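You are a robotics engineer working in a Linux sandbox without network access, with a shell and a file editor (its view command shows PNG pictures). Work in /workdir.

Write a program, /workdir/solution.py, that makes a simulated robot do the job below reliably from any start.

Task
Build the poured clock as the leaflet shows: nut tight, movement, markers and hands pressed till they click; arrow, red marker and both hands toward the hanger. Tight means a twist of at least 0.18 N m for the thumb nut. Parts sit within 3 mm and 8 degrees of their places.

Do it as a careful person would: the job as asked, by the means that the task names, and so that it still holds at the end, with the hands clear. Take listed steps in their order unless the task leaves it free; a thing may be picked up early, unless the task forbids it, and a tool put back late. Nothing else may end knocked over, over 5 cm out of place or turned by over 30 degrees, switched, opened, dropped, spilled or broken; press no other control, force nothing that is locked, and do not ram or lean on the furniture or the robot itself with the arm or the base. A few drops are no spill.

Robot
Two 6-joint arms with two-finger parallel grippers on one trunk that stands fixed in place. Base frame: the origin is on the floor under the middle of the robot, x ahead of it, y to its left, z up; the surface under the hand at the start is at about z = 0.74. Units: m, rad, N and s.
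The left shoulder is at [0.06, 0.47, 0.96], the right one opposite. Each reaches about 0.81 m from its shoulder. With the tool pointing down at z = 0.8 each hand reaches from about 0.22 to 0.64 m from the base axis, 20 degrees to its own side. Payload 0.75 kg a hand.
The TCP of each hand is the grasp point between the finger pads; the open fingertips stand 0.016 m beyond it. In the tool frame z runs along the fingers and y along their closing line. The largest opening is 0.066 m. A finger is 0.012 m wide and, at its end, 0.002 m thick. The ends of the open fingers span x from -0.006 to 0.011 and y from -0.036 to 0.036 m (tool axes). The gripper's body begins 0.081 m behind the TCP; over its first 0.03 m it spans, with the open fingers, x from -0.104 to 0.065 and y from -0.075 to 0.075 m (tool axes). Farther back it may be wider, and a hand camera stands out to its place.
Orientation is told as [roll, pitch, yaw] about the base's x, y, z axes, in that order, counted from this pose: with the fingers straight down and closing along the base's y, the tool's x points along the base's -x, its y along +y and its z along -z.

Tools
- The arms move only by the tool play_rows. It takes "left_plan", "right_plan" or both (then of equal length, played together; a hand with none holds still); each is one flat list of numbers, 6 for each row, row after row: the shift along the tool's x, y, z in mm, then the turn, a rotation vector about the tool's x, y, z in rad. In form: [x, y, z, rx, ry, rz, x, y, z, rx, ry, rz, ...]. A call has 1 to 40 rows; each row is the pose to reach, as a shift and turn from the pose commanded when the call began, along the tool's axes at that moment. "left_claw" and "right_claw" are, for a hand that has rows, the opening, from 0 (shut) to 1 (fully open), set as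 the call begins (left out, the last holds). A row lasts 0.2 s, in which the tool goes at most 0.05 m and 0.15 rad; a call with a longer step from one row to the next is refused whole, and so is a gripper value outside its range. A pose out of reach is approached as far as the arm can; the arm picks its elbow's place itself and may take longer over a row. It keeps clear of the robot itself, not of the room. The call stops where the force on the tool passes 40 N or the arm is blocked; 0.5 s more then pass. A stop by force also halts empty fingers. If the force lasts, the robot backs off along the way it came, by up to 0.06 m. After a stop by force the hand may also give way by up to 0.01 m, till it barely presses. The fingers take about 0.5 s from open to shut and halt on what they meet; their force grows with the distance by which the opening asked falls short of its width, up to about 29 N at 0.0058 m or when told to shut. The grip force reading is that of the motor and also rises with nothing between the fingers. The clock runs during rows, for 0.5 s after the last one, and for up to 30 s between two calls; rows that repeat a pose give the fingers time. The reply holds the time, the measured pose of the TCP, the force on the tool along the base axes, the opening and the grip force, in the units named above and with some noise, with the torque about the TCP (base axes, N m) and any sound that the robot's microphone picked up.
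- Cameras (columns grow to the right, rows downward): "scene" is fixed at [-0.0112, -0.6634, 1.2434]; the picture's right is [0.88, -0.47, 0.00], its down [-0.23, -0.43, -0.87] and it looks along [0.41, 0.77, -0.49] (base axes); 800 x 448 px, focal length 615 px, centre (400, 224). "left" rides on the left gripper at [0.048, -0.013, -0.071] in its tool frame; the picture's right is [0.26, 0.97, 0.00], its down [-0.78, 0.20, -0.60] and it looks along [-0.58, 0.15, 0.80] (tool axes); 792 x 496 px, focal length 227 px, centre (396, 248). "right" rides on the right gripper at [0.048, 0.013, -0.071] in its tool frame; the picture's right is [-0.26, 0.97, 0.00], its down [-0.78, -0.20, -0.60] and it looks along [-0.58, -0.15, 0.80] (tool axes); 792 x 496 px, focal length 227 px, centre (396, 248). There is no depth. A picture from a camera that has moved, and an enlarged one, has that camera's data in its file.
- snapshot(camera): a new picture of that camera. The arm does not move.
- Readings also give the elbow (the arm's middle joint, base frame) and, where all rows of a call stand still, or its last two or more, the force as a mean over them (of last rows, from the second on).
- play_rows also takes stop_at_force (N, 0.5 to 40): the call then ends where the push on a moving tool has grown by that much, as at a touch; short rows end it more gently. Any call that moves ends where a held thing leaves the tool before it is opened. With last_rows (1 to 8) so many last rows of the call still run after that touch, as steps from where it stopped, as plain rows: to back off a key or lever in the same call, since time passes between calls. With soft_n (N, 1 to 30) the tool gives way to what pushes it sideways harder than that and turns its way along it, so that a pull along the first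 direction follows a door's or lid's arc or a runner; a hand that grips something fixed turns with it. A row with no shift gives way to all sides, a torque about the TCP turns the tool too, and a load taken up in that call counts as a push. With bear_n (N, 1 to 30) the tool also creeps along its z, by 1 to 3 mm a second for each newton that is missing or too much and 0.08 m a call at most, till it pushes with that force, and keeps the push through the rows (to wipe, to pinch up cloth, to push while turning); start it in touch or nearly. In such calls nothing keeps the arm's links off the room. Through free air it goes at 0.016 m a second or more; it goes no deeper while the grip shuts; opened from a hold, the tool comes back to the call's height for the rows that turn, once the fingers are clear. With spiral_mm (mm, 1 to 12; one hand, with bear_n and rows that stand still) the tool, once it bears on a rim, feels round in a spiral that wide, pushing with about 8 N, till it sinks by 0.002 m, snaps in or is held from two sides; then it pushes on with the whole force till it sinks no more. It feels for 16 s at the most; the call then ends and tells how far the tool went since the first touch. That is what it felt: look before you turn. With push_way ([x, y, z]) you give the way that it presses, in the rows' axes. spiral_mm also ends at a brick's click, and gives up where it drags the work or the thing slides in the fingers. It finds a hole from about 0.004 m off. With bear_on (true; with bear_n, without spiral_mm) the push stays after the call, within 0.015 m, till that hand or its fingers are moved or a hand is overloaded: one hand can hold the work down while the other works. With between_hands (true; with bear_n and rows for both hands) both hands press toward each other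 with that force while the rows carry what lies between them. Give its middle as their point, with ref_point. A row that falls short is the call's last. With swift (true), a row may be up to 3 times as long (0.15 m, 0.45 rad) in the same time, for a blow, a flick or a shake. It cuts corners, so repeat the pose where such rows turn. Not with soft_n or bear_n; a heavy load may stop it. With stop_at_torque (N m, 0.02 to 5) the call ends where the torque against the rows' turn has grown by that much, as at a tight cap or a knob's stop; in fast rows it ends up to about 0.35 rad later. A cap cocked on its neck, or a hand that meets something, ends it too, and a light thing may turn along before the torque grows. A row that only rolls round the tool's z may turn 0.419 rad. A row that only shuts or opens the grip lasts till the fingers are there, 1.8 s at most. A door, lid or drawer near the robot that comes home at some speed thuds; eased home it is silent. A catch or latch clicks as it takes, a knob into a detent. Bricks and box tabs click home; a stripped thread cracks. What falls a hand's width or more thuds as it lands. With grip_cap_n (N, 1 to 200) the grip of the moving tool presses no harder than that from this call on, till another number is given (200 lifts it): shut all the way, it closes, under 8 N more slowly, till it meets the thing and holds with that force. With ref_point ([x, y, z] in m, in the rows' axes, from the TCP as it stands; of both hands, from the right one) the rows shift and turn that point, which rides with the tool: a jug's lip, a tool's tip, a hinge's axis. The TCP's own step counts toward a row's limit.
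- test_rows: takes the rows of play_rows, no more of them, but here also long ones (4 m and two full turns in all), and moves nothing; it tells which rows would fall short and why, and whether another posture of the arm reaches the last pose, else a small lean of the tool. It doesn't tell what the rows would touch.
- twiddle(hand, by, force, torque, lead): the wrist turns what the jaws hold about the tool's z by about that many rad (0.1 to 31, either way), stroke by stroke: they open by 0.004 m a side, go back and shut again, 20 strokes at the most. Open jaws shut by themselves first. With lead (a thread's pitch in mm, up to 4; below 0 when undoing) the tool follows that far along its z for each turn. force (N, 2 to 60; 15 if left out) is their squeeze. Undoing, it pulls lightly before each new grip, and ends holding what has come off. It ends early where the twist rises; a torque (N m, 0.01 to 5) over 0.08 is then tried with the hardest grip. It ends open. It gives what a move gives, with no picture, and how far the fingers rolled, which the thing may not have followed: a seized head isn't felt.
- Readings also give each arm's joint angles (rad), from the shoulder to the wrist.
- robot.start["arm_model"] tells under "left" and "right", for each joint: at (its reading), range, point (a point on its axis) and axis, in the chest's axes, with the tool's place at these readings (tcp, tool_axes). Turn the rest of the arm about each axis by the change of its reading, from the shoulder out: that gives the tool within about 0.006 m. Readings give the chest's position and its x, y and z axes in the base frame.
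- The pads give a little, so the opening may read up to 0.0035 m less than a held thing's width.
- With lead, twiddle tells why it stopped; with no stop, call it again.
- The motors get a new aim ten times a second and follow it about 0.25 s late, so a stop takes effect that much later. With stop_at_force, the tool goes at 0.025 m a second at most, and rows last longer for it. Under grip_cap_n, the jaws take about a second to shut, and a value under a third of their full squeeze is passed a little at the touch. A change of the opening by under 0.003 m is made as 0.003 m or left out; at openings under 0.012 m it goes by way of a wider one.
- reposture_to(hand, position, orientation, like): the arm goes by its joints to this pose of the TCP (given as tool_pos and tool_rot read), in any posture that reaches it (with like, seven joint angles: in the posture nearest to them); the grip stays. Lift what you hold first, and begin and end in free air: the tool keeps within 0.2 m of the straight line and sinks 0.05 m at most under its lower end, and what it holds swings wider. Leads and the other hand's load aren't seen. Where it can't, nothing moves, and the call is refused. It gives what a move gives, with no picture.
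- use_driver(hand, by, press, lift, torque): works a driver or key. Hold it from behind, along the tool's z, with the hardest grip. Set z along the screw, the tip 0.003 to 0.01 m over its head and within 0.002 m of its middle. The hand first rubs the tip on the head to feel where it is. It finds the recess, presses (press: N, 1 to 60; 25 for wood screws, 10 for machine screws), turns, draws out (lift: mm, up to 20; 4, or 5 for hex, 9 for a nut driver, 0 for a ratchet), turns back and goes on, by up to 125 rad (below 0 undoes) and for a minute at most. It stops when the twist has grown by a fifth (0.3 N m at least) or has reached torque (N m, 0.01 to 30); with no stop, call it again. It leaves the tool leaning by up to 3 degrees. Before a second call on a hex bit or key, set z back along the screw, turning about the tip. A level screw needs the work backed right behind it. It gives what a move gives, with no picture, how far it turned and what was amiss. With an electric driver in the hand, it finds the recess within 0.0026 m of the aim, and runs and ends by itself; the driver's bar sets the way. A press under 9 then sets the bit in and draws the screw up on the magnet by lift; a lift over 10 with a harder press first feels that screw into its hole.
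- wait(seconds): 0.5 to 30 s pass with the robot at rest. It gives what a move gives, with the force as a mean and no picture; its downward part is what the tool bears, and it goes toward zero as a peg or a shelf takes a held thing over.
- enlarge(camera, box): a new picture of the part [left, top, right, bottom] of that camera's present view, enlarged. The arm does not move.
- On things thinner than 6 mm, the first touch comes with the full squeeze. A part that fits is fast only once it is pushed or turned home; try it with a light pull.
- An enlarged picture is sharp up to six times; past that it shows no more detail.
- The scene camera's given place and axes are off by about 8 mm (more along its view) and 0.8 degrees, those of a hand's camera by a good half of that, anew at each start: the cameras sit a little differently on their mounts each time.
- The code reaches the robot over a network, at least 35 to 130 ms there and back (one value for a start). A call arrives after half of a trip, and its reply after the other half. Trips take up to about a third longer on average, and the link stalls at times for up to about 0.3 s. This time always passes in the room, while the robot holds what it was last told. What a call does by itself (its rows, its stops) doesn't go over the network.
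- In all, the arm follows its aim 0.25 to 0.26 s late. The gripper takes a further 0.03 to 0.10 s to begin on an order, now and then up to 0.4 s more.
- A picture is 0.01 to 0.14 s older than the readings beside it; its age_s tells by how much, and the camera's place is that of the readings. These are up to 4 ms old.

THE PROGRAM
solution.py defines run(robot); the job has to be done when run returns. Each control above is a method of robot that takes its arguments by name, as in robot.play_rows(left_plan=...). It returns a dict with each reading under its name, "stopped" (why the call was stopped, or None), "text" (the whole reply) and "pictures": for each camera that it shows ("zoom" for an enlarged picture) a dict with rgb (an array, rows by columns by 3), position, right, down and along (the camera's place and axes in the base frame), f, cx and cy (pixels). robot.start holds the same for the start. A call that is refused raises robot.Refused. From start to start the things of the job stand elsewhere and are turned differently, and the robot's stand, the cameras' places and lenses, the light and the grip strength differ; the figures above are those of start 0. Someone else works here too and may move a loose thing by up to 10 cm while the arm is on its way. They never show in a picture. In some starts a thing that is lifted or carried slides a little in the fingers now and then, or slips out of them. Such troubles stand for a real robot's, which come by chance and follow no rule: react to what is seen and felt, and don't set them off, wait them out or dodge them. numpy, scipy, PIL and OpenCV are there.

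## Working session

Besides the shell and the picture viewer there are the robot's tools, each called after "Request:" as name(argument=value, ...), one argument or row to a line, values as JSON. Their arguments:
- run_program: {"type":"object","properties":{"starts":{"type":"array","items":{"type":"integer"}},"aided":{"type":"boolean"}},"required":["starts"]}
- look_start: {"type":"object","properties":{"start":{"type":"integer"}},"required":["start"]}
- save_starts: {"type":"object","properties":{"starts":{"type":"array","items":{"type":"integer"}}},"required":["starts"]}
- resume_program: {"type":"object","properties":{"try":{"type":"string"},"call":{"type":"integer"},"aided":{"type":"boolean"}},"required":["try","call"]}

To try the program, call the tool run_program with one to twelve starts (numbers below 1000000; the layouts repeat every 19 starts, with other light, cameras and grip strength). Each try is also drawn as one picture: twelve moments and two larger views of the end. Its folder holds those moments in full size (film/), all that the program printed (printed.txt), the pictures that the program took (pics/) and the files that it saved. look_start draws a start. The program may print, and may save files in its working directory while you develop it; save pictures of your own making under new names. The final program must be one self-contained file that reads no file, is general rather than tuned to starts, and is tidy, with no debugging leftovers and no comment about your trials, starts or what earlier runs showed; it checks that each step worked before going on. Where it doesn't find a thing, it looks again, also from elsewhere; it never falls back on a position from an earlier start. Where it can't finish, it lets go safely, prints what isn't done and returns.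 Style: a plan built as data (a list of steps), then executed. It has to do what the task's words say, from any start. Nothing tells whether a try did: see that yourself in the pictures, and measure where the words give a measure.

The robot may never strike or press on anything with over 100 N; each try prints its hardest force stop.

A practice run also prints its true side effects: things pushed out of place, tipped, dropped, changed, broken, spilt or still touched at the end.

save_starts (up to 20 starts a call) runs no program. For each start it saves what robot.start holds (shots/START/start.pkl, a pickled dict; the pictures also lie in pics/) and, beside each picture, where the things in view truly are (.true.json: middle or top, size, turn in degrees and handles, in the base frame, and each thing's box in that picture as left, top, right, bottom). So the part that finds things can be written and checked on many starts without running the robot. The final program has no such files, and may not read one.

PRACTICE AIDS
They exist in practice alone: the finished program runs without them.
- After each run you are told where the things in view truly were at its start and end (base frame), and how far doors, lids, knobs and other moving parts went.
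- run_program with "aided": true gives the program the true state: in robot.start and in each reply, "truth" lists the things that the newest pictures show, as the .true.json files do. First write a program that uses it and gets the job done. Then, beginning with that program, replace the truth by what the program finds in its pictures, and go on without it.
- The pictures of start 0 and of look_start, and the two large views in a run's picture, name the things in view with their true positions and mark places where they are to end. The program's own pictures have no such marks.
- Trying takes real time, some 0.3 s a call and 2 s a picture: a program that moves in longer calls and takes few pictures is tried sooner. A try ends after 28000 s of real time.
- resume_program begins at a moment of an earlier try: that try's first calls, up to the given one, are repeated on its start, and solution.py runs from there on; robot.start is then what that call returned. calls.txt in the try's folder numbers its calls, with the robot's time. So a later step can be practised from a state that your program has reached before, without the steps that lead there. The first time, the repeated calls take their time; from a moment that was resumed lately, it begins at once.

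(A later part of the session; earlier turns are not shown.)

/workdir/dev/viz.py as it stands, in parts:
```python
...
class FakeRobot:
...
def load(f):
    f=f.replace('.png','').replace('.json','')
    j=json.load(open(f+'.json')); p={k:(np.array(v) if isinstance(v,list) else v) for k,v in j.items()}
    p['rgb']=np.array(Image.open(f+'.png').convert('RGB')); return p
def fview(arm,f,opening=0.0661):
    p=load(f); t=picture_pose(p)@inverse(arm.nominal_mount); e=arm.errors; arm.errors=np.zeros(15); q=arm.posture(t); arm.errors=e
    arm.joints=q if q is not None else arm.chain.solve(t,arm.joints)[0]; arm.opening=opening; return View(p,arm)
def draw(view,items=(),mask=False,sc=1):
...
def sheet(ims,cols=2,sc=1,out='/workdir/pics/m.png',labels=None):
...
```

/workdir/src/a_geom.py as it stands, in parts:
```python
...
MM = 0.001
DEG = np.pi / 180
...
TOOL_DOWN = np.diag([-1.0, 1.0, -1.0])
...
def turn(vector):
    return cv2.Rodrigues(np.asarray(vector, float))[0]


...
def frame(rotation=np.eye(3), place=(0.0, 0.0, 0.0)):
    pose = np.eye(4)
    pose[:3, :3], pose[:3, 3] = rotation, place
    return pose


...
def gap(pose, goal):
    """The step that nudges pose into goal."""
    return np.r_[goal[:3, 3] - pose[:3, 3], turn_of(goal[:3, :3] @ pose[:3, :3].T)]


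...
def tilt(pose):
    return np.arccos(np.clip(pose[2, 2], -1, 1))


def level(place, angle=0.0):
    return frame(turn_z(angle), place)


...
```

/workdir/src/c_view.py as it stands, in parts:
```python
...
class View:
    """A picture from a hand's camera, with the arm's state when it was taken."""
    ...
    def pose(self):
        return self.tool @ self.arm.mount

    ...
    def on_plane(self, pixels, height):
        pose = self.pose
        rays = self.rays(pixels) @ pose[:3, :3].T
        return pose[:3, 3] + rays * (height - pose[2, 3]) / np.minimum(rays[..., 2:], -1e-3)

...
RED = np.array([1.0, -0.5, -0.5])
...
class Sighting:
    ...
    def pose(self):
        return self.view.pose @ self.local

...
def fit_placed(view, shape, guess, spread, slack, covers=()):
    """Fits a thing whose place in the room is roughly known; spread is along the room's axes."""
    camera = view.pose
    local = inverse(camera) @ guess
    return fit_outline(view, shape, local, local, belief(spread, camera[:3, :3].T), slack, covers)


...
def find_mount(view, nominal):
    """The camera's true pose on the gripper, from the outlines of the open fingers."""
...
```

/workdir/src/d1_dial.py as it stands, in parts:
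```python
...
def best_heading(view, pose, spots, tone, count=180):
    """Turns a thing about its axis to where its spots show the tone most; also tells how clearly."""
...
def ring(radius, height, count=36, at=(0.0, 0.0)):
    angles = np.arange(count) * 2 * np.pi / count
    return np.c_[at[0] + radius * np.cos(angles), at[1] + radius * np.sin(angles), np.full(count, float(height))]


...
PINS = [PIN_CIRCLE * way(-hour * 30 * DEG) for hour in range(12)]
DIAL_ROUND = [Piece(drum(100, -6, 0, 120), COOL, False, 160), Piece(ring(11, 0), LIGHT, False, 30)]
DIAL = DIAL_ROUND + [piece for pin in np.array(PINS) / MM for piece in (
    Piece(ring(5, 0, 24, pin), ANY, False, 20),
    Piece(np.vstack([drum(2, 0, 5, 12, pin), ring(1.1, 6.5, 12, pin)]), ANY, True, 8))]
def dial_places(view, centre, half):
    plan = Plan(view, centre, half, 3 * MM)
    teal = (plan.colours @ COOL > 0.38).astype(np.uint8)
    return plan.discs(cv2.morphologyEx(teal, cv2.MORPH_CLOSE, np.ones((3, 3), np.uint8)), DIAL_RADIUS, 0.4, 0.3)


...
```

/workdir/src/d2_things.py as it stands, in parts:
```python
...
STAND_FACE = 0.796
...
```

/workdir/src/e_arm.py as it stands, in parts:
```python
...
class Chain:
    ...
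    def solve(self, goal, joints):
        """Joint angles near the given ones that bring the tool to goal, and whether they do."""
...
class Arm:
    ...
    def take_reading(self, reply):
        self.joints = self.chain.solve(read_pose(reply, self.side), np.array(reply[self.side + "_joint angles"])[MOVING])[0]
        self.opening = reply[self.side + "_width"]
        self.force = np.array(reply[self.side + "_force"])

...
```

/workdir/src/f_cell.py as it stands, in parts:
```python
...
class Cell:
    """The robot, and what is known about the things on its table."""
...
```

```bash
cd /workdir && cat src/f_cell.py src/g_steps.py; cat dev/harness.py dev/x4.py
```

```text
# ---------------------------------------------------------------- the work cell

TRAVEL = 0.845


def hand_pose(point, angle, pitch=0.0, lean=0.0, depth=0.0):
    """Tool pose with the pads' middle, depth behind the tips, at a point.

    The camera looks toward angle; pitch swings the fingers that way and lean rolls them to its left."""
    rotation = turn_z(angle) @ turn([0, -pitch, 0]) @ turn([lean, 0, 0]) @ TOOL_DOWN
    return frame(rotation, point - rotation @ [PAD_MIDDLE, 0, TIP - depth])


def outward(arm, point):
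    return bearing(point - arm.shoulder)


def viewing_pose(arm, target, distance, twist=0.0, pitch=0.0):
    """A reachable tool pose from which the camera sees the target clear of the fingers."""
    for swing in pitch + np.arange(0, 70, 5) * DEG:
        rotation = turn_z(outward(arm, target)) @ turn([0, -swing, 0]) @ turn_z(twist) @ TOOL_DOWN
        pose = frame(rotation, target - rotation @ (arm.mount[:3, 3] + distance * np.array([-0.16, 0, 0.99])))
        if arm.posture(pose) is not None:
            return pose
    return None


def travel(arm, *goals, height=TRAVEL, **options):
    """Goes to the first goal over everything on the table, then on through the others."""
    def lifted(pose):
        return raised(pose, max(0.0, height - apply(pose, [0, 0, TIP])[2]))

    here, there = arm.tool, goals[0]
    near = length((there - here)[:2, 3]) < 0.015 and length(gap(here, there)[3:]) < 0.3
    route = [] if near else [lifted(pose) for pose in (here, there) if lifted(pose)[2, 3] > pose[2, 3] + 1 * MM]
    return arm.move(*route, *goals, **options)


class Cell:
    """The robot, and what is known about the things on its table."""

    def __init__(self, robot):
        self.robot = robot
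        self.left, self.right = self.arms = [Arm(robot, side, self.link) for side in ("left", "right")]
        self.clicks = 0
        self.pattern = None
        self.dial = self.case = self.movement = None

    def link(self, name, **arguments):
        try:
            reply = getattr(self.robot, name)(**arguments)
        except self.robot.Refused as refusal:
            raise Trouble(f"{name} was refused: {refusal}") from None
        for arm in self.arms:
            if arm.side + "_tool_pos" in reply:
                arm.take_reading(reply)
        return reply

    def park(self, arm):
        place = np.array([0.33, arm.shoulder[1] * 0.9, 0.95])
        if length(apply(arm.tool, [0, 0, TIP]) - place) > 0.03:
            travel(arm, hand_pose(place, outward(arm, place)))

    def search(self, arm, name, spots, height, places, fit, size):
        """Looks from above at one spot after another till the thing is found and fitted."""
        for x, y in spots:
            spot = np.array([x, y, height])
            pose = viewing_pose(arm, spot, 0.31)
            if pose is None:
                continue
            travel(arm, pose)
            for place in places(arm.look(), spot, 0.25)[:2]:
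                pose = viewing_pose(arm, place, 0.17 + 1.4 * size)
                if pose is None:
                    continue
                travel(arm, pose)
                view = arm.look(place, size + 0.03)
                for nearer in places(view, place, size + 0.08)[:1]:
                    seen = fit(view, nearer)
                    if seen:
                        return seen
        raise Trouble(f"the {name} is not to be found")


def approach(arm, guess, grasp_for, hover, opening, locate):
    """Hovers over a thing and looks till it is where it was last seen; gives its pose."""
    for _ in range(4):
        travel(arm, raised(grasp_for(guess), hover), opening=opening)
        before, guess = guess, locate(guess)
        if length((guess - before)[:2, 3]) < 6 * MM:
            return guess
    raise Trouble("the thing does not stay in its place")


def take(arm, grasp, width, clearance):
    """Goes down onto a grasp and shuts the fingers; checks that they hold something of that width."""
    above = raised(grasp, clearance)
    arm.move(above, pace=0.025)
    arm.settle(above, 2.5 * MM)
    arm.move(grasp, pace=0.012)
    arm.settle(grasp, 1.3 * MM)
    arm.grip(0)
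    if not -3.5 * MM < arm.opening - width < 1.5 * MM:
        let_go(arm, width + 12 * MM)
        raise Trouble("the fingers missed the thing")


def let_go(arm, opening, rise=0.04):
    arm.grip(opening)
    arm.move(raised(arm.tool, rise), pace=0.02)


def fit_held(view, shape, held, spread, slack):
    """Fits a thing in the fingers; spread is along the tool's axes."""
    camera = inverse(view.arm.mount)
    return fit_outline(view, shape, camera @ held, camera @ held, belief(spread, camera[:3, :3]), slack)

# ---------------------------------------------------------------- the steps

def find_cameras(cell):
    """Measures where each camera sits on its gripper."""
    for arm in cell.arms:
        view = View(cell.robot.start["pictures"][arm.side], arm)
        arm.mount, quality = find_mount(view, arm.nominal_mount)
    cell.park(cell.right)


def calibrate(cell, arm, height, poses):
    for pose in poses:
        if pose is not None:
            travel(arm, pose)
            seen = cell.pattern.find(arm.look(cell.dial[:3, 3], 1.1 * DIAL_RADIUS), cell.dial)
            if seen:
                arm.learn(seen, height, "dial")
                cell.dial = levelled(seen.pose, height)


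def study_dial(cell):
    """Learns the dial's pattern, and the left arm's errors from several views of it."""
    arm = cell.left
    spots = [(0.45, 0.40), (0.45, 0.22), (0.42, 0.55), (0.45, 0.0)]
    seen = cell.search(arm, "dial", spots, STAND_FACE, dial_places, fit_dial, DIAL_RADIUS)
    cell.pattern = Pattern(seen)
    arm.learn(seen, STAND_FACE, "dial")
    cell.dial = levelled(seen.pose, STAND_FACE)
    middle = cell.dial[:3, 3]
    calibrate(cell, arm, STAND_FACE, [viewing_pose(arm, middle, distance, twist, pitch) for distance, twist, pitch in
                                      ((0.17, 0, 0), (0.17, 1.6, 0), (0.17, -1.6, 0), (0.2, 0, 0.5))])


def find_case(cell):
    spots = [(0.42, 0.10), (0.40, -0.05), (0.36, 0.25), (0.52, 0.10)]
    seen = cell.search(cell.left, "case", spots, TABLE, case_places, fit_case, 0.11)
    cell.case = levelled(seen.pose, TABLE)


def find_movement(cell):
    x, y = cell.dial[:2, 3]
    spots = [(x - 0.16, y), (x - 0.16, y - 0.15), (x - 0.16, y + 0.15), (0.4, 0.1)]
    seen = cell.search(cell.left, "movement", spots, TRAY, movement_places, fit_movement, 0.04)
    cell.movement = levelled(seen.pose, TRAY)


def locator(arm, name, places, fit, height, size):
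    """A function that finds a thing again from where the arm stands."""
    def locate(guess):
        for view in (lambda: arm.look(guess[:3, 3], size), arm.look):
            view = view()
            for place in places(view, guess[:3, 3], size + 0.1)[:2]:
                seen = fit(view, place)
                if seen:
                    return levelled(seen.pose, height)
        raise Trouble(f"the {name} is no longer where it was")
    return locate


def free_lane(cell):
    """The edges (y) of the bare strip of table between the trays."""
    arm, y = cell.left, cell.case[1, 3]
    spot = np.array([0.37, y, TRAY])
    travel(arm, viewing_pose(arm, spot, 0.33, -outward(arm, spot)))
    plan = Plan(arm.look(), spot, 0.33, 3 * MM)
    warmth = plan.colours @ WARM
    round_case = plan.valid & (np.abs(length(plan.points - cell.case[:3, 3]) - 0.1) < 0.012)
    band = plan.valid & (np.abs(plan.points[..., 0] - spot[0]) < 0.08)
    blocked = plan.points[(band & (warmth < np.median(warmth[round_case]) - 0.14)).sum(1) > 8, 0, 1]
    return max(blocked[blocked < y], default=y - 0.15), min(blocked[blocked > y], default=y + 0.15)


def place_case(cell):
    """Slides the case to where both arms reach it, with its hanger away from the robot."""
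    arm = cell.left
    find_case(cell)
    right_edge, left_edge = free_lane(cell)
    middle = np.array([0.345, (right_edge + left_edge) / 2, TABLE])
    goal = level([0.33, min(max(right_edge + 0.105, -0.02), middle[1]), TABLE], 25 * DEG)

    def route(case, spot):
        """The hand's poses while it takes the case by its wall at a spot and moves it."""
        grasp = hand_pose(0.0705 * way(spot[0]) + 0.012 * UP, spot[0] + spot[1])
        swing = wrap(heading(goal) - heading(case))
        stations = [level(middle, heading(case) + swing * share) for share in np.linspace(0, 1, int(abs(swing) / 0.3) + 2)]
        return [pose @ grasp for pose in (case, *stations, goal)]

    def strain(spot):
        postures = [arm.posture(pose) for pose in route(cell.case, spot)]
        if any(joints is None for joints in postures):
            return np.inf
        rolls = np.array([joints[5] for joints in postures])
        return np.abs(rolls).max() + 10 * np.abs(np.diff(rolls)).max() - 4 * min(joints[2] for joints in postures)

    spot = min(((hour * 30 * DEG, side * np.pi / 2) for hour in range(1, 12) for side in (1, -1)), key=strain)
    case = approach(arm, cell.case, lambda pose: route(pose, spot)[0], 0.08, 0.035, locator(arm, "case", case_places, fit_case, TABLE, 0.12))
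    take(arm, route(case, spot)[0], 9 * MM, 0.025)
    arm.move(*[raised(pose, 1.5 * MM) for pose in route(case, spot)[1:]], pace=0.02, free=False)
    let_go(arm, 0.035)
    cell.case = goal

# ======================= development harness =======================
import pickle, time, os, traceback, types, glob
np.set_printoptions(precision=4, suppress=True, linewidth=170)
CALLS = [0]
LOG = []
LAST = {}
_link = Cell.link
def _dev_link(self, name, **a):
    r = _link(self, name, **a); CALLS[0] += 1
    LAST['reply'] = r
    if 'clock' in r: LAST['clock'] = r['clock']
    if 'truth' in r and r['truth']: LAST['truth'] = r['truth']
    LOG.append((CALLS[0], name, a, {k: v for k, v in r.items() if k != 'pictures'}))
    return r
Cell.link = _dev_link
def say(*a): print('[%d %.0fs]' % (CALLS[0], LAST.get('clock', 0)), *a, flush=True)
def mm(v): return np.round(np.asarray(v) / MM, 1)
def pg(a, b):
    d = gap(a, b); return '%s mm %s deg' % (mm(d[:3]), np.round(d[3:] / DEG, 1))
def pp(p): return '%s h%.1f t%.1f' % (mm(p[:3, 3]), heading(p) / DEG, tilt(p) / DEG)
def truth(name): return [(t['centre'], t['yaw'], t['tilt'], t['foot_top_z'], t['size']) for t in LAST.get('truth', []) if name in t['name']]
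class _P(pickle.Pickler):
    def persistent_id(s, o):
        if o is s.robot: return 'robot'
        if isinstance(o, types.MethodType): return 'link'
        if isinstance(o, cv2.SIFT): return 'sift'
        if isinstance(o, type) and globals().get(o.__name__) is o and o.__module__ == Cell.__module__: return 'g:' + o.__name__
        if isinstance(o, Kind): return 'k:' + o.name
class _U(pickle.Unpickler):
    def persistent_load(s, i):
        if i == 'robot': return s.robot
        if i == 'link': return None
        if i == 'sift': return cv2.SIFT_create(1500)
        if i[:2] == 'k:': return next(k for k in KINDS if k.name == i[2:])
        return globals()[i[2:]]
def checkpoint(cell, name):
    with open('ck_%04d.pkl' % CALLS[0], 'wb') as f:
        p = _P(f); p.robot = cell.robot; p.dump((cell, CALLS[0], name))
    say('checkpoint', name)
def restore(robot, run, call, now=None):
    with open(glob.glob('/workdir/runs/%s*/ck_%04d.pkl' % (run, call))[0], 'rb') as f:
        u = _U(f); u.robot = robot; cell, CALLS[0], name = u.load()
    for arm in cell.arms:
        arm.link = cell.link
        if arm.side + '_tool_pos' in robot.start: arm.take_reading(robot.start)
    if now: CALLS[0] = now
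    if now:
        for arm in cell.arms: arm.command = None
    LAST['name'] = name
    return cell
def brief(r, side='left'):
    keep = [l for l in r['text'].split('\n') if not l.startswith(('left_', 'right_', 'chest', 'clock', 'left joints', 'right joints', 'truth'))]
    return 'F%s T%s w%.1f g%.0f %s' % (r[side + '_force'], r[side + '_ft_torque'], r[side + '_width'] / MM, r[side + '_gripper_force'], ' | '.join(keep)[:400])
def overlay(view, items, name=None):
    im = view.rgb.copy()
    for shape, local in items:
        P, N, _ = marks_of(view, shape, local)
        for u in view.pixels(apply(local, P)): cv2.circle(im, (int(u[0] * 8), int(u[1] * 8)), 7, (255, 0, 255), -1, cv2.LINE_AA, 3)
    cv2.imwrite('ov_%04d%s.png' % (CALLS[0], name or ''), im[..., ::-1])
def run(robot):
    t = time.time()
    try: experiment(robot)
    except Exception: print(traceback.format_exc())
    pickle.dump(LOG, open('log.pkl', 'wb')); say('end; real %.0f s' % (time.time() - t))
def experiment(robot):
    cell = Cell(robot); arm = cell.left
    find_cameras(cell); study_dial(cell); say(arm.errors, pp(cell.dial), truth('dial'))
    place_case(cell); say(pp(cell.case))
    travel(arm, viewing_pose(arm, cell.case[:3, 3], 0.25)); cell.case = locator(arm, 'case', case_places, fit_case, TABLE, 0.12)(cell.case); say(pp(cell.case), truth('case'))
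    find_movement(cell); say(pp(cell.movement), truth('movement'), arm.bias, arm.band)
    def grasp(m): return hand_pose(apply(m, [-5 * MM, 0, 9 * MM]), heading(m))
    m = approach(arm, cell.movement, grasp, 0.06, 0.066, locator(arm, 'movement', movement_places, fit_movement, TRAY, 0.05)); g = grasp(m)
    take(arm, g, 56 * MM, 0.018)
    held = inverse(arm.tool) @ m
    r = arm.move(raised(arm.tool, 0.03)); say(brief(r))
    seat = lambda: raised(cell.case, CASE_FLOOR)
    travel(arm, raised(seat(), 0.025) @ inverse(held))
    for h in (0.010,):
        v = arm.look(); s = fit_held(v, MOVEMENT, held, [2, 2, 2, 2, 2, 3], 4 * MM); say(pg(held, s.in_hand)); held = s.in_hand
        c = fit_placed(v, CASE, cell.case, [3, 3, 1, .3, .3, 2], 2.5 * MM, loops_of(v, MOVEMENT, s.local)); overlay(v, [(MOVEMENT, s.local), (CASE, c.local)])
        say(s.quality, c.quality, pg(cell.case, c.pose), 'part:', pg(seat(), s.pose)); cell.case = levelled(c.pose, TABLE)
        goal = raised(seat(), h) @ inverse(held); arm.move(goal, pace=0.012); arm.settle(goal, 0.8 * MM); say(pg(seat(), arm.tool @ held))
    cell.held = held; checkpoint(cell, 'over')
    goal = seat() @ inverse(held)
    r = arm.move(raised(goal, 0.002), pace=0.004, free=False); say(pg(seat(), arm.tool @ held), brief(r))
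    r = arm.play([arm.command] * 3, bear_n=22, spiral_mm=4); say(pg(seat(), arm.tool @ held), brief(r))
    v = arm.look(); s = fit_held(v, MOVEMENT, held, [2, 2, 2, 2, 2, 3], 4 * MM); say(pg(held, s.in_hand), truth('movement'), truth('case'))
    arm.anchor(); let_go(arm, 0.066); checkpoint(cell, 'in')
```

```bash
cd /workdir && for s in 0 8 10; do echo == $s; cat runs/013_start$s/printed.txt | cut -c1-400; ls runs/013_start$s runs/013_start$s/pics | head -60; done
```

```text
== 0
[15 24s] [ 0.0003 -0.0024 -0.0072  0.0465  0.0483 -0.102   0.      0.     -0.0021 -0.      0.0006 -0.0001 -0.0007  0.0013  0.0005] [440.  374.6 796. ] h8.6 t0.0 [([0.447, 0.381, 0.792], -81.0, 0, [0.784, 0.801], [0.2, 0.2, 0.017])]
[29 40s] [330.   54.1 740. ] h25.0 t0.0
[31 43s] [331.3  56.6 740. ] h24.3 t0.0 [([0.365, 0.072, 0.753], -65.0, 0, [0.74, 0.766], [0.15, 0.197, 0.026])]
[43 55s] [288.5 351.3 744. ] h8.5 t0.0 [([0.291, 0.356, 0.771], -81.0, 0, [0.744, 0.797], [0.056, 0.056, 0.054])] [ 0.0001 -0.0107 -0.0115 -0.0017 -0.0012  0.0021] [0.0052 0.0112 0.0113 0.0034 0.0036 0.0058]
[51 63s] F[-1.7, 1.1, -4.3] T[-0.04, 0.0, -0.02] w55.1 g29 
[53 66s] [-0.2  0.   1. ] mm [0.  0.4 0.1] deg
[53 66s] 0.8342857142857143 0.9847715736040609 [ 0.3 -0.3 -0.4] mm [ 0.  -0.1  0. ] deg part: [-2.4  1.5 18.8] mm [ 0.6  1.  -0.1] deg
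[58 70s] [-0.3  1.2  9.5] mm [ 0.1  0.1 -0.1] deg
[58 70s] checkpoint over
[59 71s] [ 3.9 -4.6  8.2] mm [-1.  -0.6  0.4] deg F[1.4, -0.3, 0.2] T[0.12, 0.0, 0.0] w55.1 g29 
[60 88s] [ 3.3 -5.3  2.3] mm [-2.5 -0.1  0.2] deg F[-7.8, 10.6, 9.2] T[-0.17, -0.11, 0.0] w55.1 g29 the left tool went since the first touch: [-0.0009, 0.0006, -0.0035]
[61 88s] [-0.  -0.5 -1.7] mm [ 2.4 -0.3  0.1] deg [([0.342, 0.056, 0.78], -65.0, 5, [0.751, 0.809], [0.056, 0.056, 0.054])] [([0.365, 0.072, 0.753], -65.0, 0, [0.74, 0.766], [0.15, 0.197, 0.026])]
[64 91s] checkpoint in
[64 91s] end; real 187 s
runs/013_start0:
calls.txt
ck_0058.pkl
ck_0064.pkl
film
film.png
log.pkl
ov_0053.png
pics
printed.txt
solution.py

runs/013_start0/pics:
000_left.json
000_left.png
000_right.json
000_right.png
000_scene.json
000_scene.png
006_left.json
006_left.png
008_zoom.json
008_zoom.png
010_zoom.json
010_zoom.png
013_zoom.json
013_zoom.png
016_zoom.json
016_zoom.png
018_zoom.json
018_zoom.png
021_left.json
021_left.png
023_zoom.json
023_zoom.png
025_left.json
025_left.png
028_zoom.json
028_zoom.png
037_zoom.json
037_zoom.png
040_left.json
040_left.png
042_zoom.json
042_zoom.png
044_zoom.json
044_zoom.png
047_left.json
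047_left.png
049_zoom.json
049_zoom.png
051_zoom.json
051_zoom.png
054_zoom.json
054_zoom.png
063_left.json
063_left.png
073_left.json
073_left.png
== 8
Traceback (most recent call last):
  File "solution.py", line 1269, in run
    try: experiment(robot)
         ~~~~~~~~~~^^^^^^^
  File "solution.py", line 1274, in experiment
    find_cameras(cell); study_dial(cell); say(arm.errors, pp(cell.dial), truth('dial'))
                        ~~~~~~~~~~^^^^^^
  File "solution.py", line 1131, in study_dial
    seen = cell.search(arm, "dial", spots, STAND_FACE, dial_places, fit_dial, DIAL_RADIUS)
  File "solution.py", line 1071, in search
    raise Trouble(f"the {name} is not to be found")
<run_path>.Trouble: the dial is not to be found

[19 20s] end; real 39 s
runs/013_start8:
calls.txt
film
film.png
log.pkl
pics
printed.txt
solution.py

runs/013_start8/pics:
000_left.json
000_left.png
000_right.json
000_right.png
000_scene.json
000_scene.png
006_left.json
006_left.png
008_zoom.json
008_zoom.png
010_zoom.json
010_zoom.png
012_left.json
012_left.png
015_zoom.json
015_zoom.png
017_left.json
017_left.png
019_zoom.json
019_zoom.png
022_left.json
022_left.png
== 10
Traceback (most recent call last):
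  File "solution.py", line 1269, in run
    try: experiment(robot)
         ~~~~~~~~~~^^^^^^^
  File "solution.py", line 1274, in experiment
    find_cameras(cell); study_dial(cell); say(arm.errors, pp(cell.dial), truth('dial'))
                        ~~~~~~~~~~^^^^^^
  File "solution.py", line 1131, in study_dial
    seen = cell.search(arm, "dial", spots, STAND_FACE, dial_places, fit_dial, DIAL_RADIUS)
  File "solution.py", line 1071, in search
    raise Trouble(f"the {name} is not to be found")
<run_path>.Trouble: the dial is not to be found

[17 20s] end; real 36 s
runs/013_start10:
calls.txt
film
film.png
log.pkl
pics
printed.txt
solution.py

runs/013_start10/pics:
000_left.json
000_left.png
000_right.json
000_right.png
000_scene.json
000_scene.png
006_left.json
006_left.png
008_zoom.json
008_zoom.png
010_left.json
010_left.png
013_zoom.json
013_zoom.png
015_left.json
015_left.png
018_zoom.json
018_zoom.png
020_left.json
020_left.png
```

```bash
cd /workdir && cat dev/viz.py mont.py dev/off.py; ls shots/8 shots/8/pics
```

```text
import sys,json,pickle,glob
from PIL import Image, ImageDraw
for _f in sorted(glob.glob('/workdir/src/*.py')): exec(compile(open(_f).read(),_f,'exec'))
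np.set_printoptions(precision=4,suppress=True,linewidth=170)
class FakeRobot:
    def __init__(s,n): s.start=pickle.load(open(f'/workdir/shots/{n}/start.pkl','rb'))
def load(f):
    f=f.replace('.png','').replace('.json','')
    j=json.load(open(f+'.json')); p={k:(np.array(v) if isinstance(v,list) else v) for k,v in j.items()}
    p['rgb']=np.array(Image.open(f+'.png').convert('RGB')); return p
def fview(arm,f,opening=0.0661):
    p=load(f); t=picture_pose(p)@inverse(arm.nominal_mount); e=arm.errors; arm.errors=np.zeros(15); q=arm.posture(t); arm.errors=e
    arm.joints=q if q is not None else arm.chain.solve(t,arm.joints)[0]; arm.opening=opening; return View(p,arm)
def draw(view,items=(),mask=False,sc=1):
    im=view.rgb.copy()
    if mask:
        g=np.mgrid[0:view.size[0]:3,0:view.size[1]:3].reshape(2,-1).T; h=~view.shows(view.rays(g)*0.3)
        im[g[h,1],g[h,0]]=(255,0,0)
    im=cv2.resize(im,None,fx=sc,fy=sc,interpolation=cv2.INTER_CUBIC)
    for shape,local,*col in items:
        P,N,_=marks_of(view,shape,local)
        for u in (view.pixels(apply(local,P))+.5)*sc-.5: cv2.circle(im,(int(u[0]*8),int(u[1]*8)),8,col[0] if col else (255,0,255),-1,cv2.LINE_AA,3)
    return im
def sheet(ims,cols=2,sc=1,out='/workdir/pics/m.png',labels=None):
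    ims=[Image.fromarray(i) for i in ims]; w=int(max(i.width for i in ims)*sc); h=int(max(i.height for i in ims)*sc)
    W=Image.new('RGB',(cols*w,((len(ims)+cols-1)//cols)*h))
    for k,i in enumerate(ims):
        i=i.resize((int(i.width*sc),int(i.height*sc)),Image.LANCZOS)
        if labels: ImageDraw.Draw(i).text((3,3),str(labels[k]),fill=(255,0,255))
        W.paste(i,((k%cols)*w,(k//cols)*h))
    W.save(out)
import sys
from PIL import Image, ImageDraw
# mont.py out cols scale files...
out,cols,sc=sys.argv[1],int(sys.argv[2]),float(sys.argv[3]); fs=sys.argv[4:]
ims=[Image.open(f).convert('RGB') for f in fs]
w=int(max(i.width for i in ims)*sc); h=int(max(i.height for i in ims)*sc)
W=Image.new('RGB',(cols*w,((len(ims)+cols-1)//cols)*h))
for k,(i,f) in enumerate(zip(ims,fs)):
    i=i.resize((int(i.width*sc),int(i.height*sc)),Image.LANCZOS); d=ImageDraw.Draw(i); d.text((3,3),f.split('/')[-1],fill=(255,0,255))
    W.paste(i,((k%cols)*w,(k//cols)*h))
W.save(out)
import sys; sys.path.insert(0,'/workdir/dev')
from base import *
import json,cv2,glob
from PIL import Image
from scipy.optimize import least_squares
from scipy.ndimage import map_coordinates
def load(f):
    f=f.replace('.png','').replace('.json','')
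    j=json.load(open(f+'.json')); p={k:(np.array(v) if isinstance(v,list) else v) for k,v in j.items()}
    p['rgb']=np.array(Image.open(f+'.png').convert('RGB')); return p
def camT(p):
    T=np.eye(4); T[:3,:3]=Rot.from_matrix(np.array([p['right'],p['down'],p['along']]).T).as_matrix(); T[:3,3]=p['position']; return T
def mkT(R,t):
    T=np.eye(4);T[:3,:3]=R;T[:3,3]=t;return T
def inv(T): return mkT(T[:3,:3].T,-T[:3,:3].T@T[:3,3])
def app(T,P): return P@T[:3,:3].T+T[:3,3]
def pix(p,X): return X[...,:2]/X[...,2:]*p['f']+[p['cx']-.5,p['cy']-.5]
def twist(x): return mkT(rv(x[3:]),x[:3])
def rectify(p,T,half=0.11,res=0.00025,z=0):
    n=int(round(2*half/res)); g=(np.arange(n)-(n-1)/2)*res; X,Y=np.meshgrid(g,-g)
    uv=pix(p,app(T,np.stack([X,Y,X*0+z],-1))).astype(np.float32)
    return cv2.remap(p['rgb'],uv[...,0],uv[...,1],cv2.INTER_CUBIC)
shots/8:
pics
start.pkl

shots/8/pics:
000_left.json
000_left.png
000_left.true.json
000_right.json
000_right.png
000_right.true.json
000_scene.json
000_scene.png
000_scene.true.json
```

```bash
cd /workdir && python3 mont.py pics/m.png 3 0.6 runs/013_start8/pics/006_left.png runs/013_start8/pics/008_zoom.png runs/013_start8/pics/010_zoom.png runs/013_start10/pics/006_left.png runs/013_start10/pics/008_zoom.png runs/013_start10/pics/010_left.png runs/013_start0/pics/006_left.png runs/013_start0/pics/008_zoom.png runs/013_start0/pics/063_left.png
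```

```text
(no output)
```

View /workdir/pics/m.png

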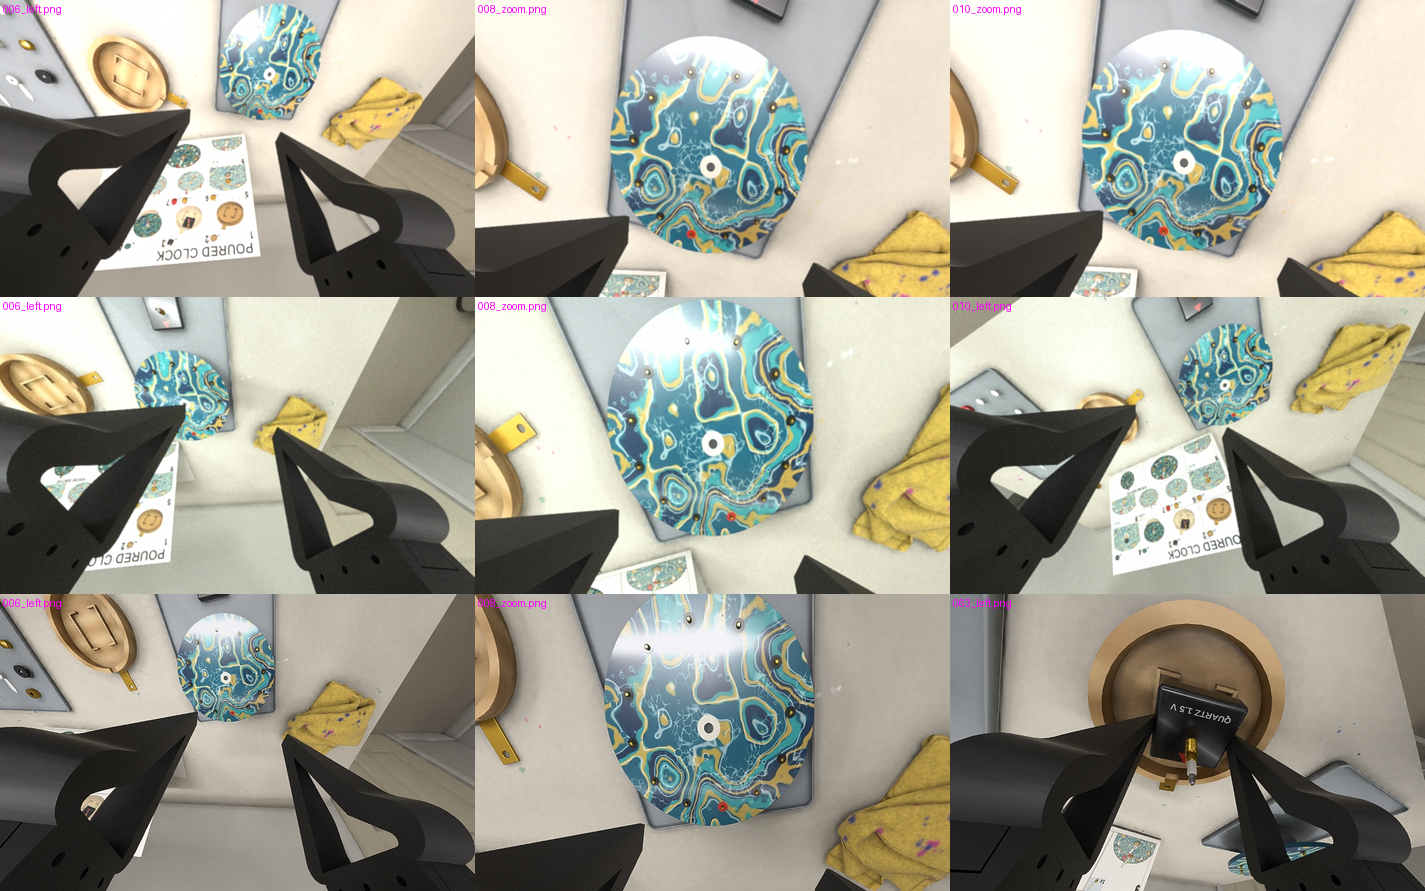

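```bash
cd /workdir && cat > t1.py <<'E'
exec(open('dev/viz.py').read())
ims=[]
for n,fs in ((8,['008_zoom','010_zoom']),(10,['008_zoom','013_zoom'])):
    r=FakeRobot(n); cell=Cell(r); arm=cell.left
    arm.mount,q=find_mount(View(r.start['pictures']['left'],arm),arm.nominal_mount); print(n,q,gap(arm.nominal_mount,arm.mount))
    for f in fs:
        v=fview(arm,f'runs/013_start{n}/pics/{f}')
        c=v.on_plane(v.size/2,STAND_FACE)
        pl=dial_places(v,c,0.18); print(pl)
        for place in pl[:1]:
            s1 = fit_placed(v, DIAL_ROUND[:1], level(place), [20, 20, 15, 3, 3, 1], 22 * MM)
            s2 = fit_placed(v, DIAL_ROUND, s1.pose, [5, 5, 5, 4, 4, 1], 4 * MM)
            local, red = best_heading(v, s2.local, ring(3.6, 0, 12, PINS[0] / MM), RED, 360)
            s3 = fit_placed(v, DIAL, v.pose @ local, [3, 3, 3, 2, 2, 2], 1.5 * MM)
            print(s1.quality,s2.quality,red,s3.quality,s3.count, s3.pose[:3,3], tilt(s3.pose)/DEG)
            ims.append(draw(v,[(DIAL_ROUND[:1],s1.local,(255,0,0)),(DIAL,s3.local)]))
sheet(ims,2,0.9)
E
python3 t1.py
```

```text
8 0.9210526315789473 [-0.0012  0.0016 -0.0001  0.0001  0.0002 -0.0034]
[[0.458  0.4778 0.796 ]]
0.4875 0.4842105263157895 1.2163044181134965 0.5678776290630975 297 [0.4486 0.4799 0.7932] 2.406265438209836
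[[0.4585 0.4833 0.796 ]]
0.46875 0.47368421052631576 1.1668199532561832 0.5314285714285715 279 [0.4483 0.4801 0.7927] 2.8347270525088044
10 0.9473684210526315 [ 0.0006  0.0042 -0.0008 -0.0032 -0.0027  0.0023]
[[0.5153 0.3004 0.796 ]]
0.5443037974683544 0.5212765957446809 0.960498419072893 0.5534351145038168 290 [0.5079 0.2978 0.7937] 4.1215142210477955
[[0.5179 0.2972 0.796 ]]
0.53125 0.5368421052631579 1.137354976601071 0.5572519083969466 292 [0.5084 0.2984 0.7936] 3.7512281567731978
```

View /workdir/pics/m.png

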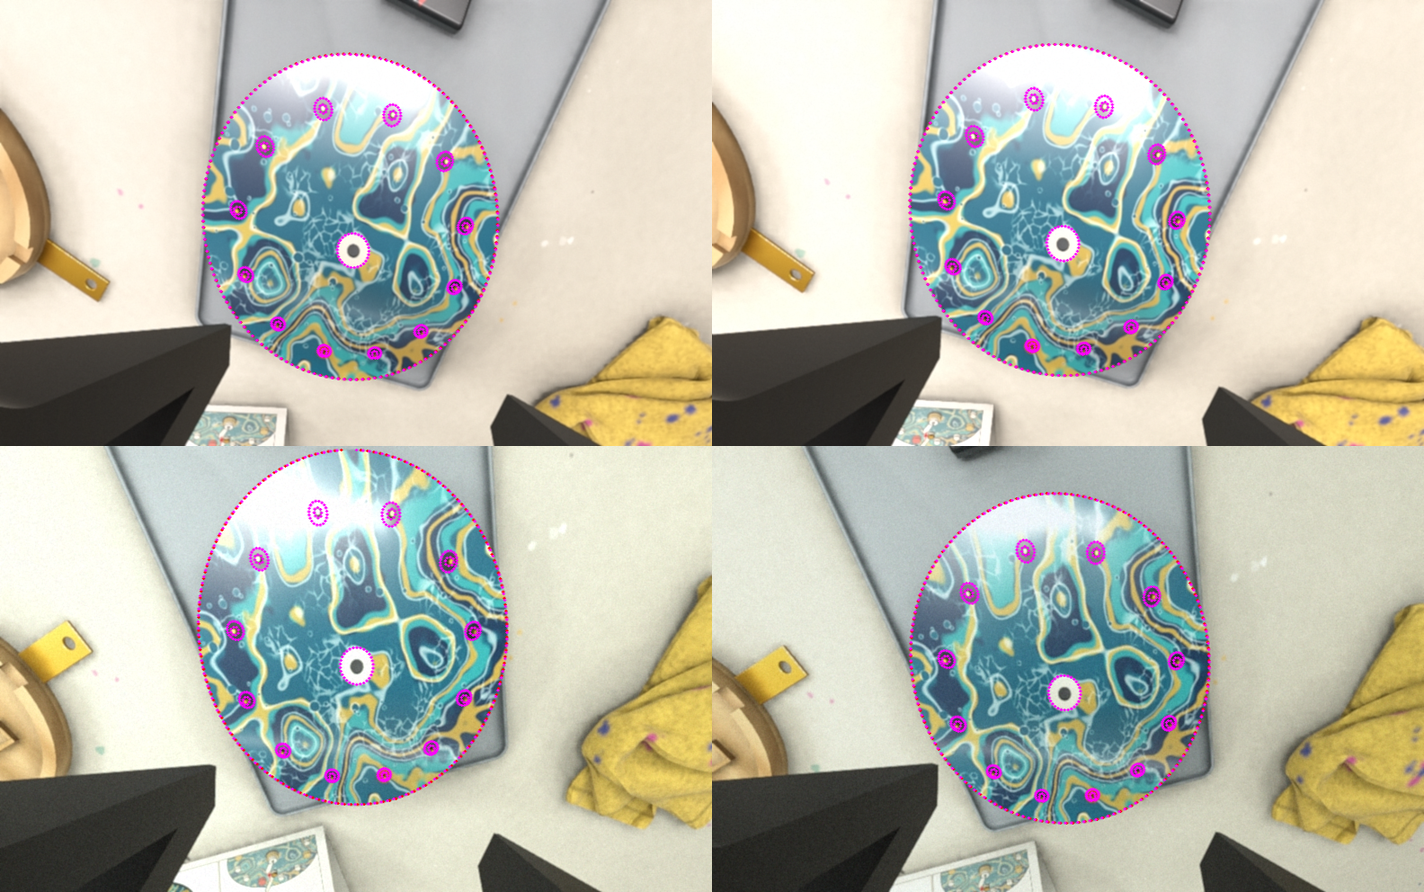

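```bash
cd /workdir && cat > t1.py <<'E'
exec(open('dev/viz.py').read())
L=pickle.load(open('runs/013_start0/log.pkl','rb'))
r=FakeRobot(0); cell=Cell(r); arm=cell.left
cmd=None; qprev=None
for n,name,a,rep in L:
    if name=='reposture_to' and a['hand']=='left':
        cmd=frame(Rotation.from_euler('xyz',a['orientation']).as_matrix()@TOOL_DOWN,a['position'])
    if name=='play_rows' and 'left_plan' in a and cmd is not None:
        row=np.array(a['left_plan'][-6:]); cmd=cmd@frame(turn(row[3:]),row[:3]*MM)
    if 'left_tool_pos' in rep and cmd is not None and (name!='play_rows' or 'left_plan' in a):
        arm.take_reading(rep); c=arm.chain.solve(cmd,arm.joints)[0]
        if qprev is not None: print(n,name[:4],len(a.get('left_plan',[]))//6,'dc',np.round((c-cprev)*1e3,1),'dq',np.round((arm.joints-qprev)*1e3,1),'c-q',np.round((c-arm.joints)*1e3,1), rep['left_force'])
        qprev=arm.joints.copy(); cprev=c
E
python3 t1.py
```

```text
4 play 10 dc [-791.5 -221.   140.4    5.8   67.  -968.8] dq [-793.2 -232.1  151.7    4.9   64.1 -967.5] c-q [  1.8  -9.1 -19.    0.7   1.4  -0.1] [-8.0, 0.1, -3.8]
6 play 1 dc [  22.5   81.2 -114.1   -7.    29.8   14.9] dq [  19.8   75.  -100.3   -4.6   17.1    9. ] c-q [  4.6  -3.  -32.7  -1.6  14.1   5.8] [-8.8, 2.3, -3.0]
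8 play 5 dc [  69.9  113.3  331.5  -47.8 -463.    -0.8] dq [  67.4  119.4  294.7  -44.5 -441.2   -1.3] c-q [ 7.1 -9.   4.1 -4.9 -7.8  6.3] [2.5, 0.3, 3.6]
10 play 15 dc [ -29.1 -148.3  186.7    9.9  -74.4 1637.9] dq [ -16.5 -133.8  196.     3.3  -84.2 1639.2] c-q [ -5.5 -23.6  -5.1   1.7   2.    5. ] [8.0, -1.7, -1.9]
12 play 27 dc [  130.    130.3  -172.3    -7.5    63.7 -3045.5] dq [  119.7   114.8  -159.6    -4.4    64.3 -3032. ] c-q [  4.8  -8.1 -17.8  -1.4   1.4  -8.5] [-7.5, 2.1, 0.3]
14 play 17 dc [-135.1 -489.9  633.1   78.8 -657.1 1421.1] dq [-126.3 -478.1  618.4   85.4 -655.3 1397.2] c-q [ -3.9 -20.   -3.1  -8.   -0.4  15.4] [4.4, -1.1, -1.5]
16 play 9 dc [  584.    787.  -1398.    -79.2  1124.2    90.5] dq [  576.3   761.8 -1362.1   -87.1  1116.3   108.3] c-q [  3.8   5.2 -39.   -0.1   7.5  -2.4] [-10.0, 10.5, -3.1]
18 play 2 dc [  98.5 -196.4  259.5    3.6  -75.2   -4.3] dq [ 101.5 -162.4  223.1    1.6  -63.9    1.5] c-q [  0.8 -28.9  -2.7   1.9  -3.8  -8.1] [8.1, -9.1, 2.1]
20 play 9 dc [-21.8 -37.3  19.7   1.1  20.3 901.6] dq [-14.9 -34.2  17.5   3.5  17.4 889.1] c-q [ -6.2 -31.9  -0.5  -0.5  -1.    4.4] [8.4, -8.6, 1.6]
22 play 9 dc [-101.7  191.5  253.    -8.2 -425.8 -973.5] dq [-101.1  172.6  242.8   -8.3 -417.  -963.8] c-q [ -6.7 -13.    9.7  -0.4  -9.8  -5.3] [0.7, -2.0, 3.2]
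24 play 4 dc [  -2.6   90.6   42.     5.9 -135.1    0. ] dq [  -2.1   88.6   46.5    1.7 -135.3   -1.2] c-q [ -7.2 -11.1   5.1   3.8  -9.7  -4.1] [0.9, -1.8, 1.7]
25 play 3 dc [ -0.   48.    6.4   5.3 -56.9  11.1] dq [ -0.9  44.8   9.3   5.4 -56.8   3. ] c-q [-6.3 -7.9  2.3  3.7 -9.8  4. ] [-0.6, 0.7, 2.9]
26 play 1 dc [ 0. -0.  0.  0. -0.  0.] dq [ 0.1  1.1  0.1  1.1 -5.   2.6] c-q [-6.4 -9.   2.3  2.6 -4.8  1.5] [3.7, -4.0, 5.4]
27 play 6 dc [114.4  -8.8  -9.8  -8.8   3.1 349.6] dq [102.1  -6.8  13.8  -6.   -5.  345. ] c-q [  5.8 -11.  -21.3  -0.2   3.4   6.1] [-5.6, 8.1, 0.7]
28 play 1 dc [ 0.  0. -0.  0.  0. -0.] dq [ 0.   1.  -4.2  0.1  3.2 -0.2] c-q [  5.8 -12.1 -17.1  -0.4   0.2   6.3] [-4.9, 6.6, 0.8]
29 play 3 dc [  0.  -98.  -13.6  -0.   89.    0. ] dq [  1.  -76.6 -10.6  -0.4  85.   -1.1] c-q [  4.7 -33.5 -20.2   0.    4.2   7.4] [-0.2, 1.2, -4.4]
30 play 7 dc [ 105.1  -19.4 -318.2    6.6  363.  -289.8] dq [ 102.9  -43.5 -315.     8.9  359.4 -280.6] c-q [  7.   -9.4 -23.4  -2.3   7.7  -1.8] [-6.5, 9.8, -1.7]
32 play 10 dc [-628.  -952.4 1018.    -6.8  -64.1  -35. ] dq [-617.8 -959.5 1000.7  -10.8  -52.2  -31.4] c-q [-3.2 -2.2 -6.1  1.7 -4.2 -5.4] [4.7, -2.5, 1.5]
34 play 6 dc [ 604.4   96.1  244.6    6.9 -328.7    3.7] dq [ 587.8   89.9  233.2    8.1 -319.   -10.1] c-q [ 13.4   4.    5.3   0.5 -13.9   8.4] [0.7, -0.8, 3.6]
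36 play 7 dc [ -75.3  694.5 -907.4   -6.4  202.5   38.1] dq [ -56.7  712.6 -891.5   -5.9  189.7   35.6] c-q [ -5.2 -14.1 -10.6  -0.   -1.2  10.9] [-6.1, 6.6, -0.4]
38 play 5 dc [ -78.7 -491.   375.7    6.3  116.3  -21.9] dq [ -70.  -479.   360.6    6.   116.5    1.7] c-q [-13.9 -26.1   4.4   0.2  -1.3 -12.7] [5.2, -5.8, 0.5]
40 play 5 dc [ 385.1  129.2  172.    -6.3 -289.5  -11. ] dq [ 371.3  109.8  177.1  -10.6 -292.8  -13.1] c-q [ -0.1  -6.7  -0.7   4.5   1.9 -10.6] [0.5, -2.3, 2.9]
42 play 8 dc [-771.4 -169.5  175.8    6.4  -17.3   -7.8] dq [-770.1 -181.2  199.6    8.8  -16.3  -18.6] c-q [ -1.5   4.9 -24.4   2.1   0.9   0.2] [-6.4, 1.3, -1.6]
44 play 7 dc [  92.6  133.6  177.     0.  -293.6  716.1] dq [  85.6  143.3  154.     0.3 -296.9  716.3] c-q [ 5.6 -4.8 -1.5  1.8  4.2  0. ] [1.1, -0.5, 2.6]
46 play 2 dc [ -12.8  140.7   28.5    0.  -167.7  -16.6] dq [  -0.4  136.3   22.2    7.4 -154.7  -15.9] c-q [-6.9 -0.3  4.9 -5.5 -8.8 -0.7] [1.5, -2.5, 2.2]
47 play 2 dc [ -2.   69.   10.9 -10.6 -78.3  13.9] dq [ -7.5  69.1  15.2  -5.1 -85.    2.6] c-q [ -1.4  -0.4   0.5 -11.   -2.1  10.6] [1.1, -2.6, 3.2]
48 play 1 dc [ 14.1  -0.  -26.4  -2.4   8.8   4.2] dq [  9.3   2.8 -13.5 -20.    8.9  20.4] c-q [  3.4  -3.2 -12.4   6.7  -2.3  -5.6] [-3.8, 2.9, 3.0]
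49 play 1 dc [-11.8 -21.7  27.4  14.5  -9.9 -19.9] dq [ -1.6  -4.8  14.9  17.8 -17.  -19.7] c-q [ -6.8 -20.1   0.    3.4   4.8  -5.8] [4.1, -2.8, -5.0]
50 play 1 dc [-0. -0. -0. -0.  0. -0.] dq [ -3.6  -0.7   1.3   7.7  -0.5 -10.6] c-q [ -3.2 -19.4  -1.3  -4.3   5.2   4.9] [4.4, -2.8, -0.4]
51 play 1 dc [   0.  -113.4  -28.5    1.6  122.8   -2.1] dq [   0.5 -105.8  -10.6   -9.   114.4    6.3] c-q [ -3.7 -27.  -19.2   6.4  13.6  -3.5] [-1.7, 1.1, -4.3]
52 play 13 dc [  522.8   600.8 -1012.9    -3.2   451.1   793.5] dq [  515.1   588.7 -1036.3     2.5   466.6   788.8] c-q [  4.  -15.    4.3   0.7  -2.    1.1] [0.9, 0.7, 1.8]
54 play 1 dc [  2.1  18.8   5.8 -11.1 -34.7  10.2] dq [  0.6  14.1   8.4  -7.2 -36.7   5.4] c-q [  5.6 -10.2   1.6  -3.2   0.1   5.9] [1.5, -1.5, 1.8]
55 play 1 dc [  1.6  -0.  -23.1  -6.7  -0.    7.8] dq [ -0.7   5.4 -10.   -7.3   4.4   5.1] c-q [  7.8 -15.6 -11.6  -2.6  -4.3   8.6] [-3.7, 6.8, 1.7]
56 play 1 dc [  2.3 -23.8  24.8  -0.   -4.8   2.6] dq [ 3.5 -0.2  6.8 -3.1 -2.5  5.6] c-q [  6.6 -39.1   6.4   0.6  -6.7   5.7] [6.8, -9.0, -3.9]
57 play 1 dc [-11.6  -5.3   0.    7.1  -2.4 -11.6] dq [-1.5 -6.2  8.4  6.4 -6.2 -6. ] c-q [ -3.6 -38.3  -2.    1.3  -2.8   0. ] [2.9, -6.5, -6.2]
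58 play 1 dc [  0.   23.5 -24.1  -5.6  12.1  10.5] dq [-0.7  0.3 -4.9 -2.2  4.5  0.3] c-q [ -2.8 -15.1 -21.2  -2.1   4.8  10.2] [-5.1, 6.0, 0.2]
59 play 2 dc [  9.7  15.7  -1.   -0.  -24.6   3. ] dq [ -0.7   8.1 -10.4  -0.6 -21.3   8.5] c-q [  7.6  -7.5 -11.8  -1.5   1.5   4.7] [1.4, -0.3, 0.2]
60 play 3 dc [-0. -0.  0.  0. -0. -0.] dq [ -8.2   0.8  22.5  27.  -40.8 -27.6] c-q [ 15.7  -8.3 -34.3 -28.5  42.3  32.2] [-7.8, 10.6, 9.2]
62 repo 0 dc [-14.6 -17.8  24.2  28.8 -40.8 -29.1] dq [ 0.2  0.3 -1.5  0.9  3.3  1.7] c-q [  0.8 -26.4  -8.7  -0.6  -1.8   1.4] [0.2, 1.5, -2.2]
63 play 1 dc [ 0.  0. -0. -0.  0.  0.] dq [-0.4  0.  -0.4  1.5 -1.6 -1.2] c-q [  1.2 -26.4  -8.3  -2.1  -0.2   2.7] [1.8, -4.0, -2.6]
64 play 3 dc [  0.  -82.4 -29.3  -0.6  95.    6. ] dq [  0.7 -76.1 -17.1  -1.   93.2   3.9] c-q [  0.5 -32.6 -20.5  -1.7   1.7   4.7] [0.3, 1.5, -4.9]
```

```bash
cd /workdir && cat dev/x3.py; ls runs; cat runs/012*/printed.txt | cut -c1-220 | head -90
```

```text
def experiment(robot):
    cell = restore(robot, '011', 78); arm = cell.left
    held = pickle.load(open('/workdir/runs/011_start0/held.pkl', 'rb'))
    seat = lambda: raised(cell.case, CASE_FLOOR)
    def in_hand(v, held):
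        local = inverse(arm.mount) @ held
        return fit_outline(v, MOVEMENT, local, local, belief([2, 2, 2, 2, 2, 3]), 3 * MM)
    r = arm.play([arm.command] * 3, bear_n=15, spiral_mm=4); say(pg(seat(), arm.tool @ held), brief(r)); print({k: v for k, v in r.items() if k not in ('pictures', 'truth', 'text')})
    v = arm.look(); s = in_hand(v, held); say(pg(held, s.in_hand), truth('movement'), truth('case'))
    arm.command = None; arm.anchor(); say(pg(seat(), arm.tool @ held))
    goal = arm.tool
    for f in (5, 10, 15, 20, 25):
        r = arm.play([arm.lean(goal, -f * UP, held[:3, 3])] * 2); say(f, pg(seat(), arm.tool @ held), brief(r))
    v = arm.look(); s = in_hand(v, held); say(pg(held, s.in_hand), truth('movement'), truth('case'))
    r = arm.play([arm.lean(arm.tool, 0 * UP, held[:3, 3])] * 2); arm.grip(0.066); arm.move(raised(arm.tool, 0.06)); arm.look()
    checkpoint(cell, 'in')
002_start0
003_start0
004_start0
005_start0
006_start0
007_start0
008_start0
009_start0
010_start0
011_start0
012_start0
013_start0
013_start10
013_start8
[79 104s] [-0.1 -0.5  0.4] mm [-1.5 -0.4 -0. ] deg F[10.2, -9.4, 7.5] T[0.28, 0.33, 0.0] w54.8 g29 the left tool went since the first touch: [0.0001, -0.0005, -0.0051]
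{'stopped': None, 'clock': 103.7, 'left_tool_pos': [0.3477, 0.1258, 0.771], 'left_tool_rot': [-0.007, -0.014, -0.129], 'left_force': [10.2, -9.4, 7.5], 'left_mean force': [-0.98, 1.92, 10.1], 'left_ft_torque': [0.28, 0.3
[80 104s] [-0.9 -0.  -0.4] mm [-0.1  1.4 -0.4] deg [([0.344, 0.134, 0.779], -11.0, 7, [0.748, 0.809], [0.056, 0.056, 0.054])] [([0.35, 0.162, 0.753], -11.0, 0, [0.74, 0.766], [0.15, 0.197, 0.026])]
[81 105s] [ 0.  -0.3  0.6] mm [-1.5 -0.4 -0. ] deg
[82 106s] 5 [ 0.1 -0.4  0.4] mm [-1.5 -0.4 -0. ] deg F[1.5, -2.6, 9.7] T[0.4, 0.34, 0.04] w54.8 g29 
[83 106s] 10 [ 0.2 -0.3  0.2] mm [-1.5 -0.6 -0. ] deg F[0.2, -0.9, 11.7] T[0.22, 0.05, 0.08] w54.8 g30 
[84 107s] 15 [ 0.2 -0.3  0.1] mm [-1.5 -0.6 -0. ] deg F[0.8, -1.7, 17.6] T[0.5, 0.11, 0.09] w54.8 g29 
[85 108s] 20 [ 0.  -0.4 -0.1] mm [-1.5 -0.6 -0.1] deg F[-0.7, -0.3, 22.1] T[0.48, 0.31, 0.12] w55.1 g29 
[86 109s] 25 [ 0.  -0.4 -0.2] mm [-1.5 -0.6 -0.1] deg F[-1.1, 0.9, 25.5] T[-0.06, 0.45, -0.01] w55.1 g29 
[87 109s] [-1.1 -0.1 -0.2] mm [ 0.2  0.2 -0.9] deg [([0.344, 0.134, 0.778], -11.0, 8, [0.748, 0.808], [0.056, 0.056, 0.054])] [([0.35, 0.162, 0.753], -11.0, 0, [0.74, 0.766], [0.15, 0.197, 0.026])]
[91 112s] checkpoint in
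[91 112s] end; real 79 s
```

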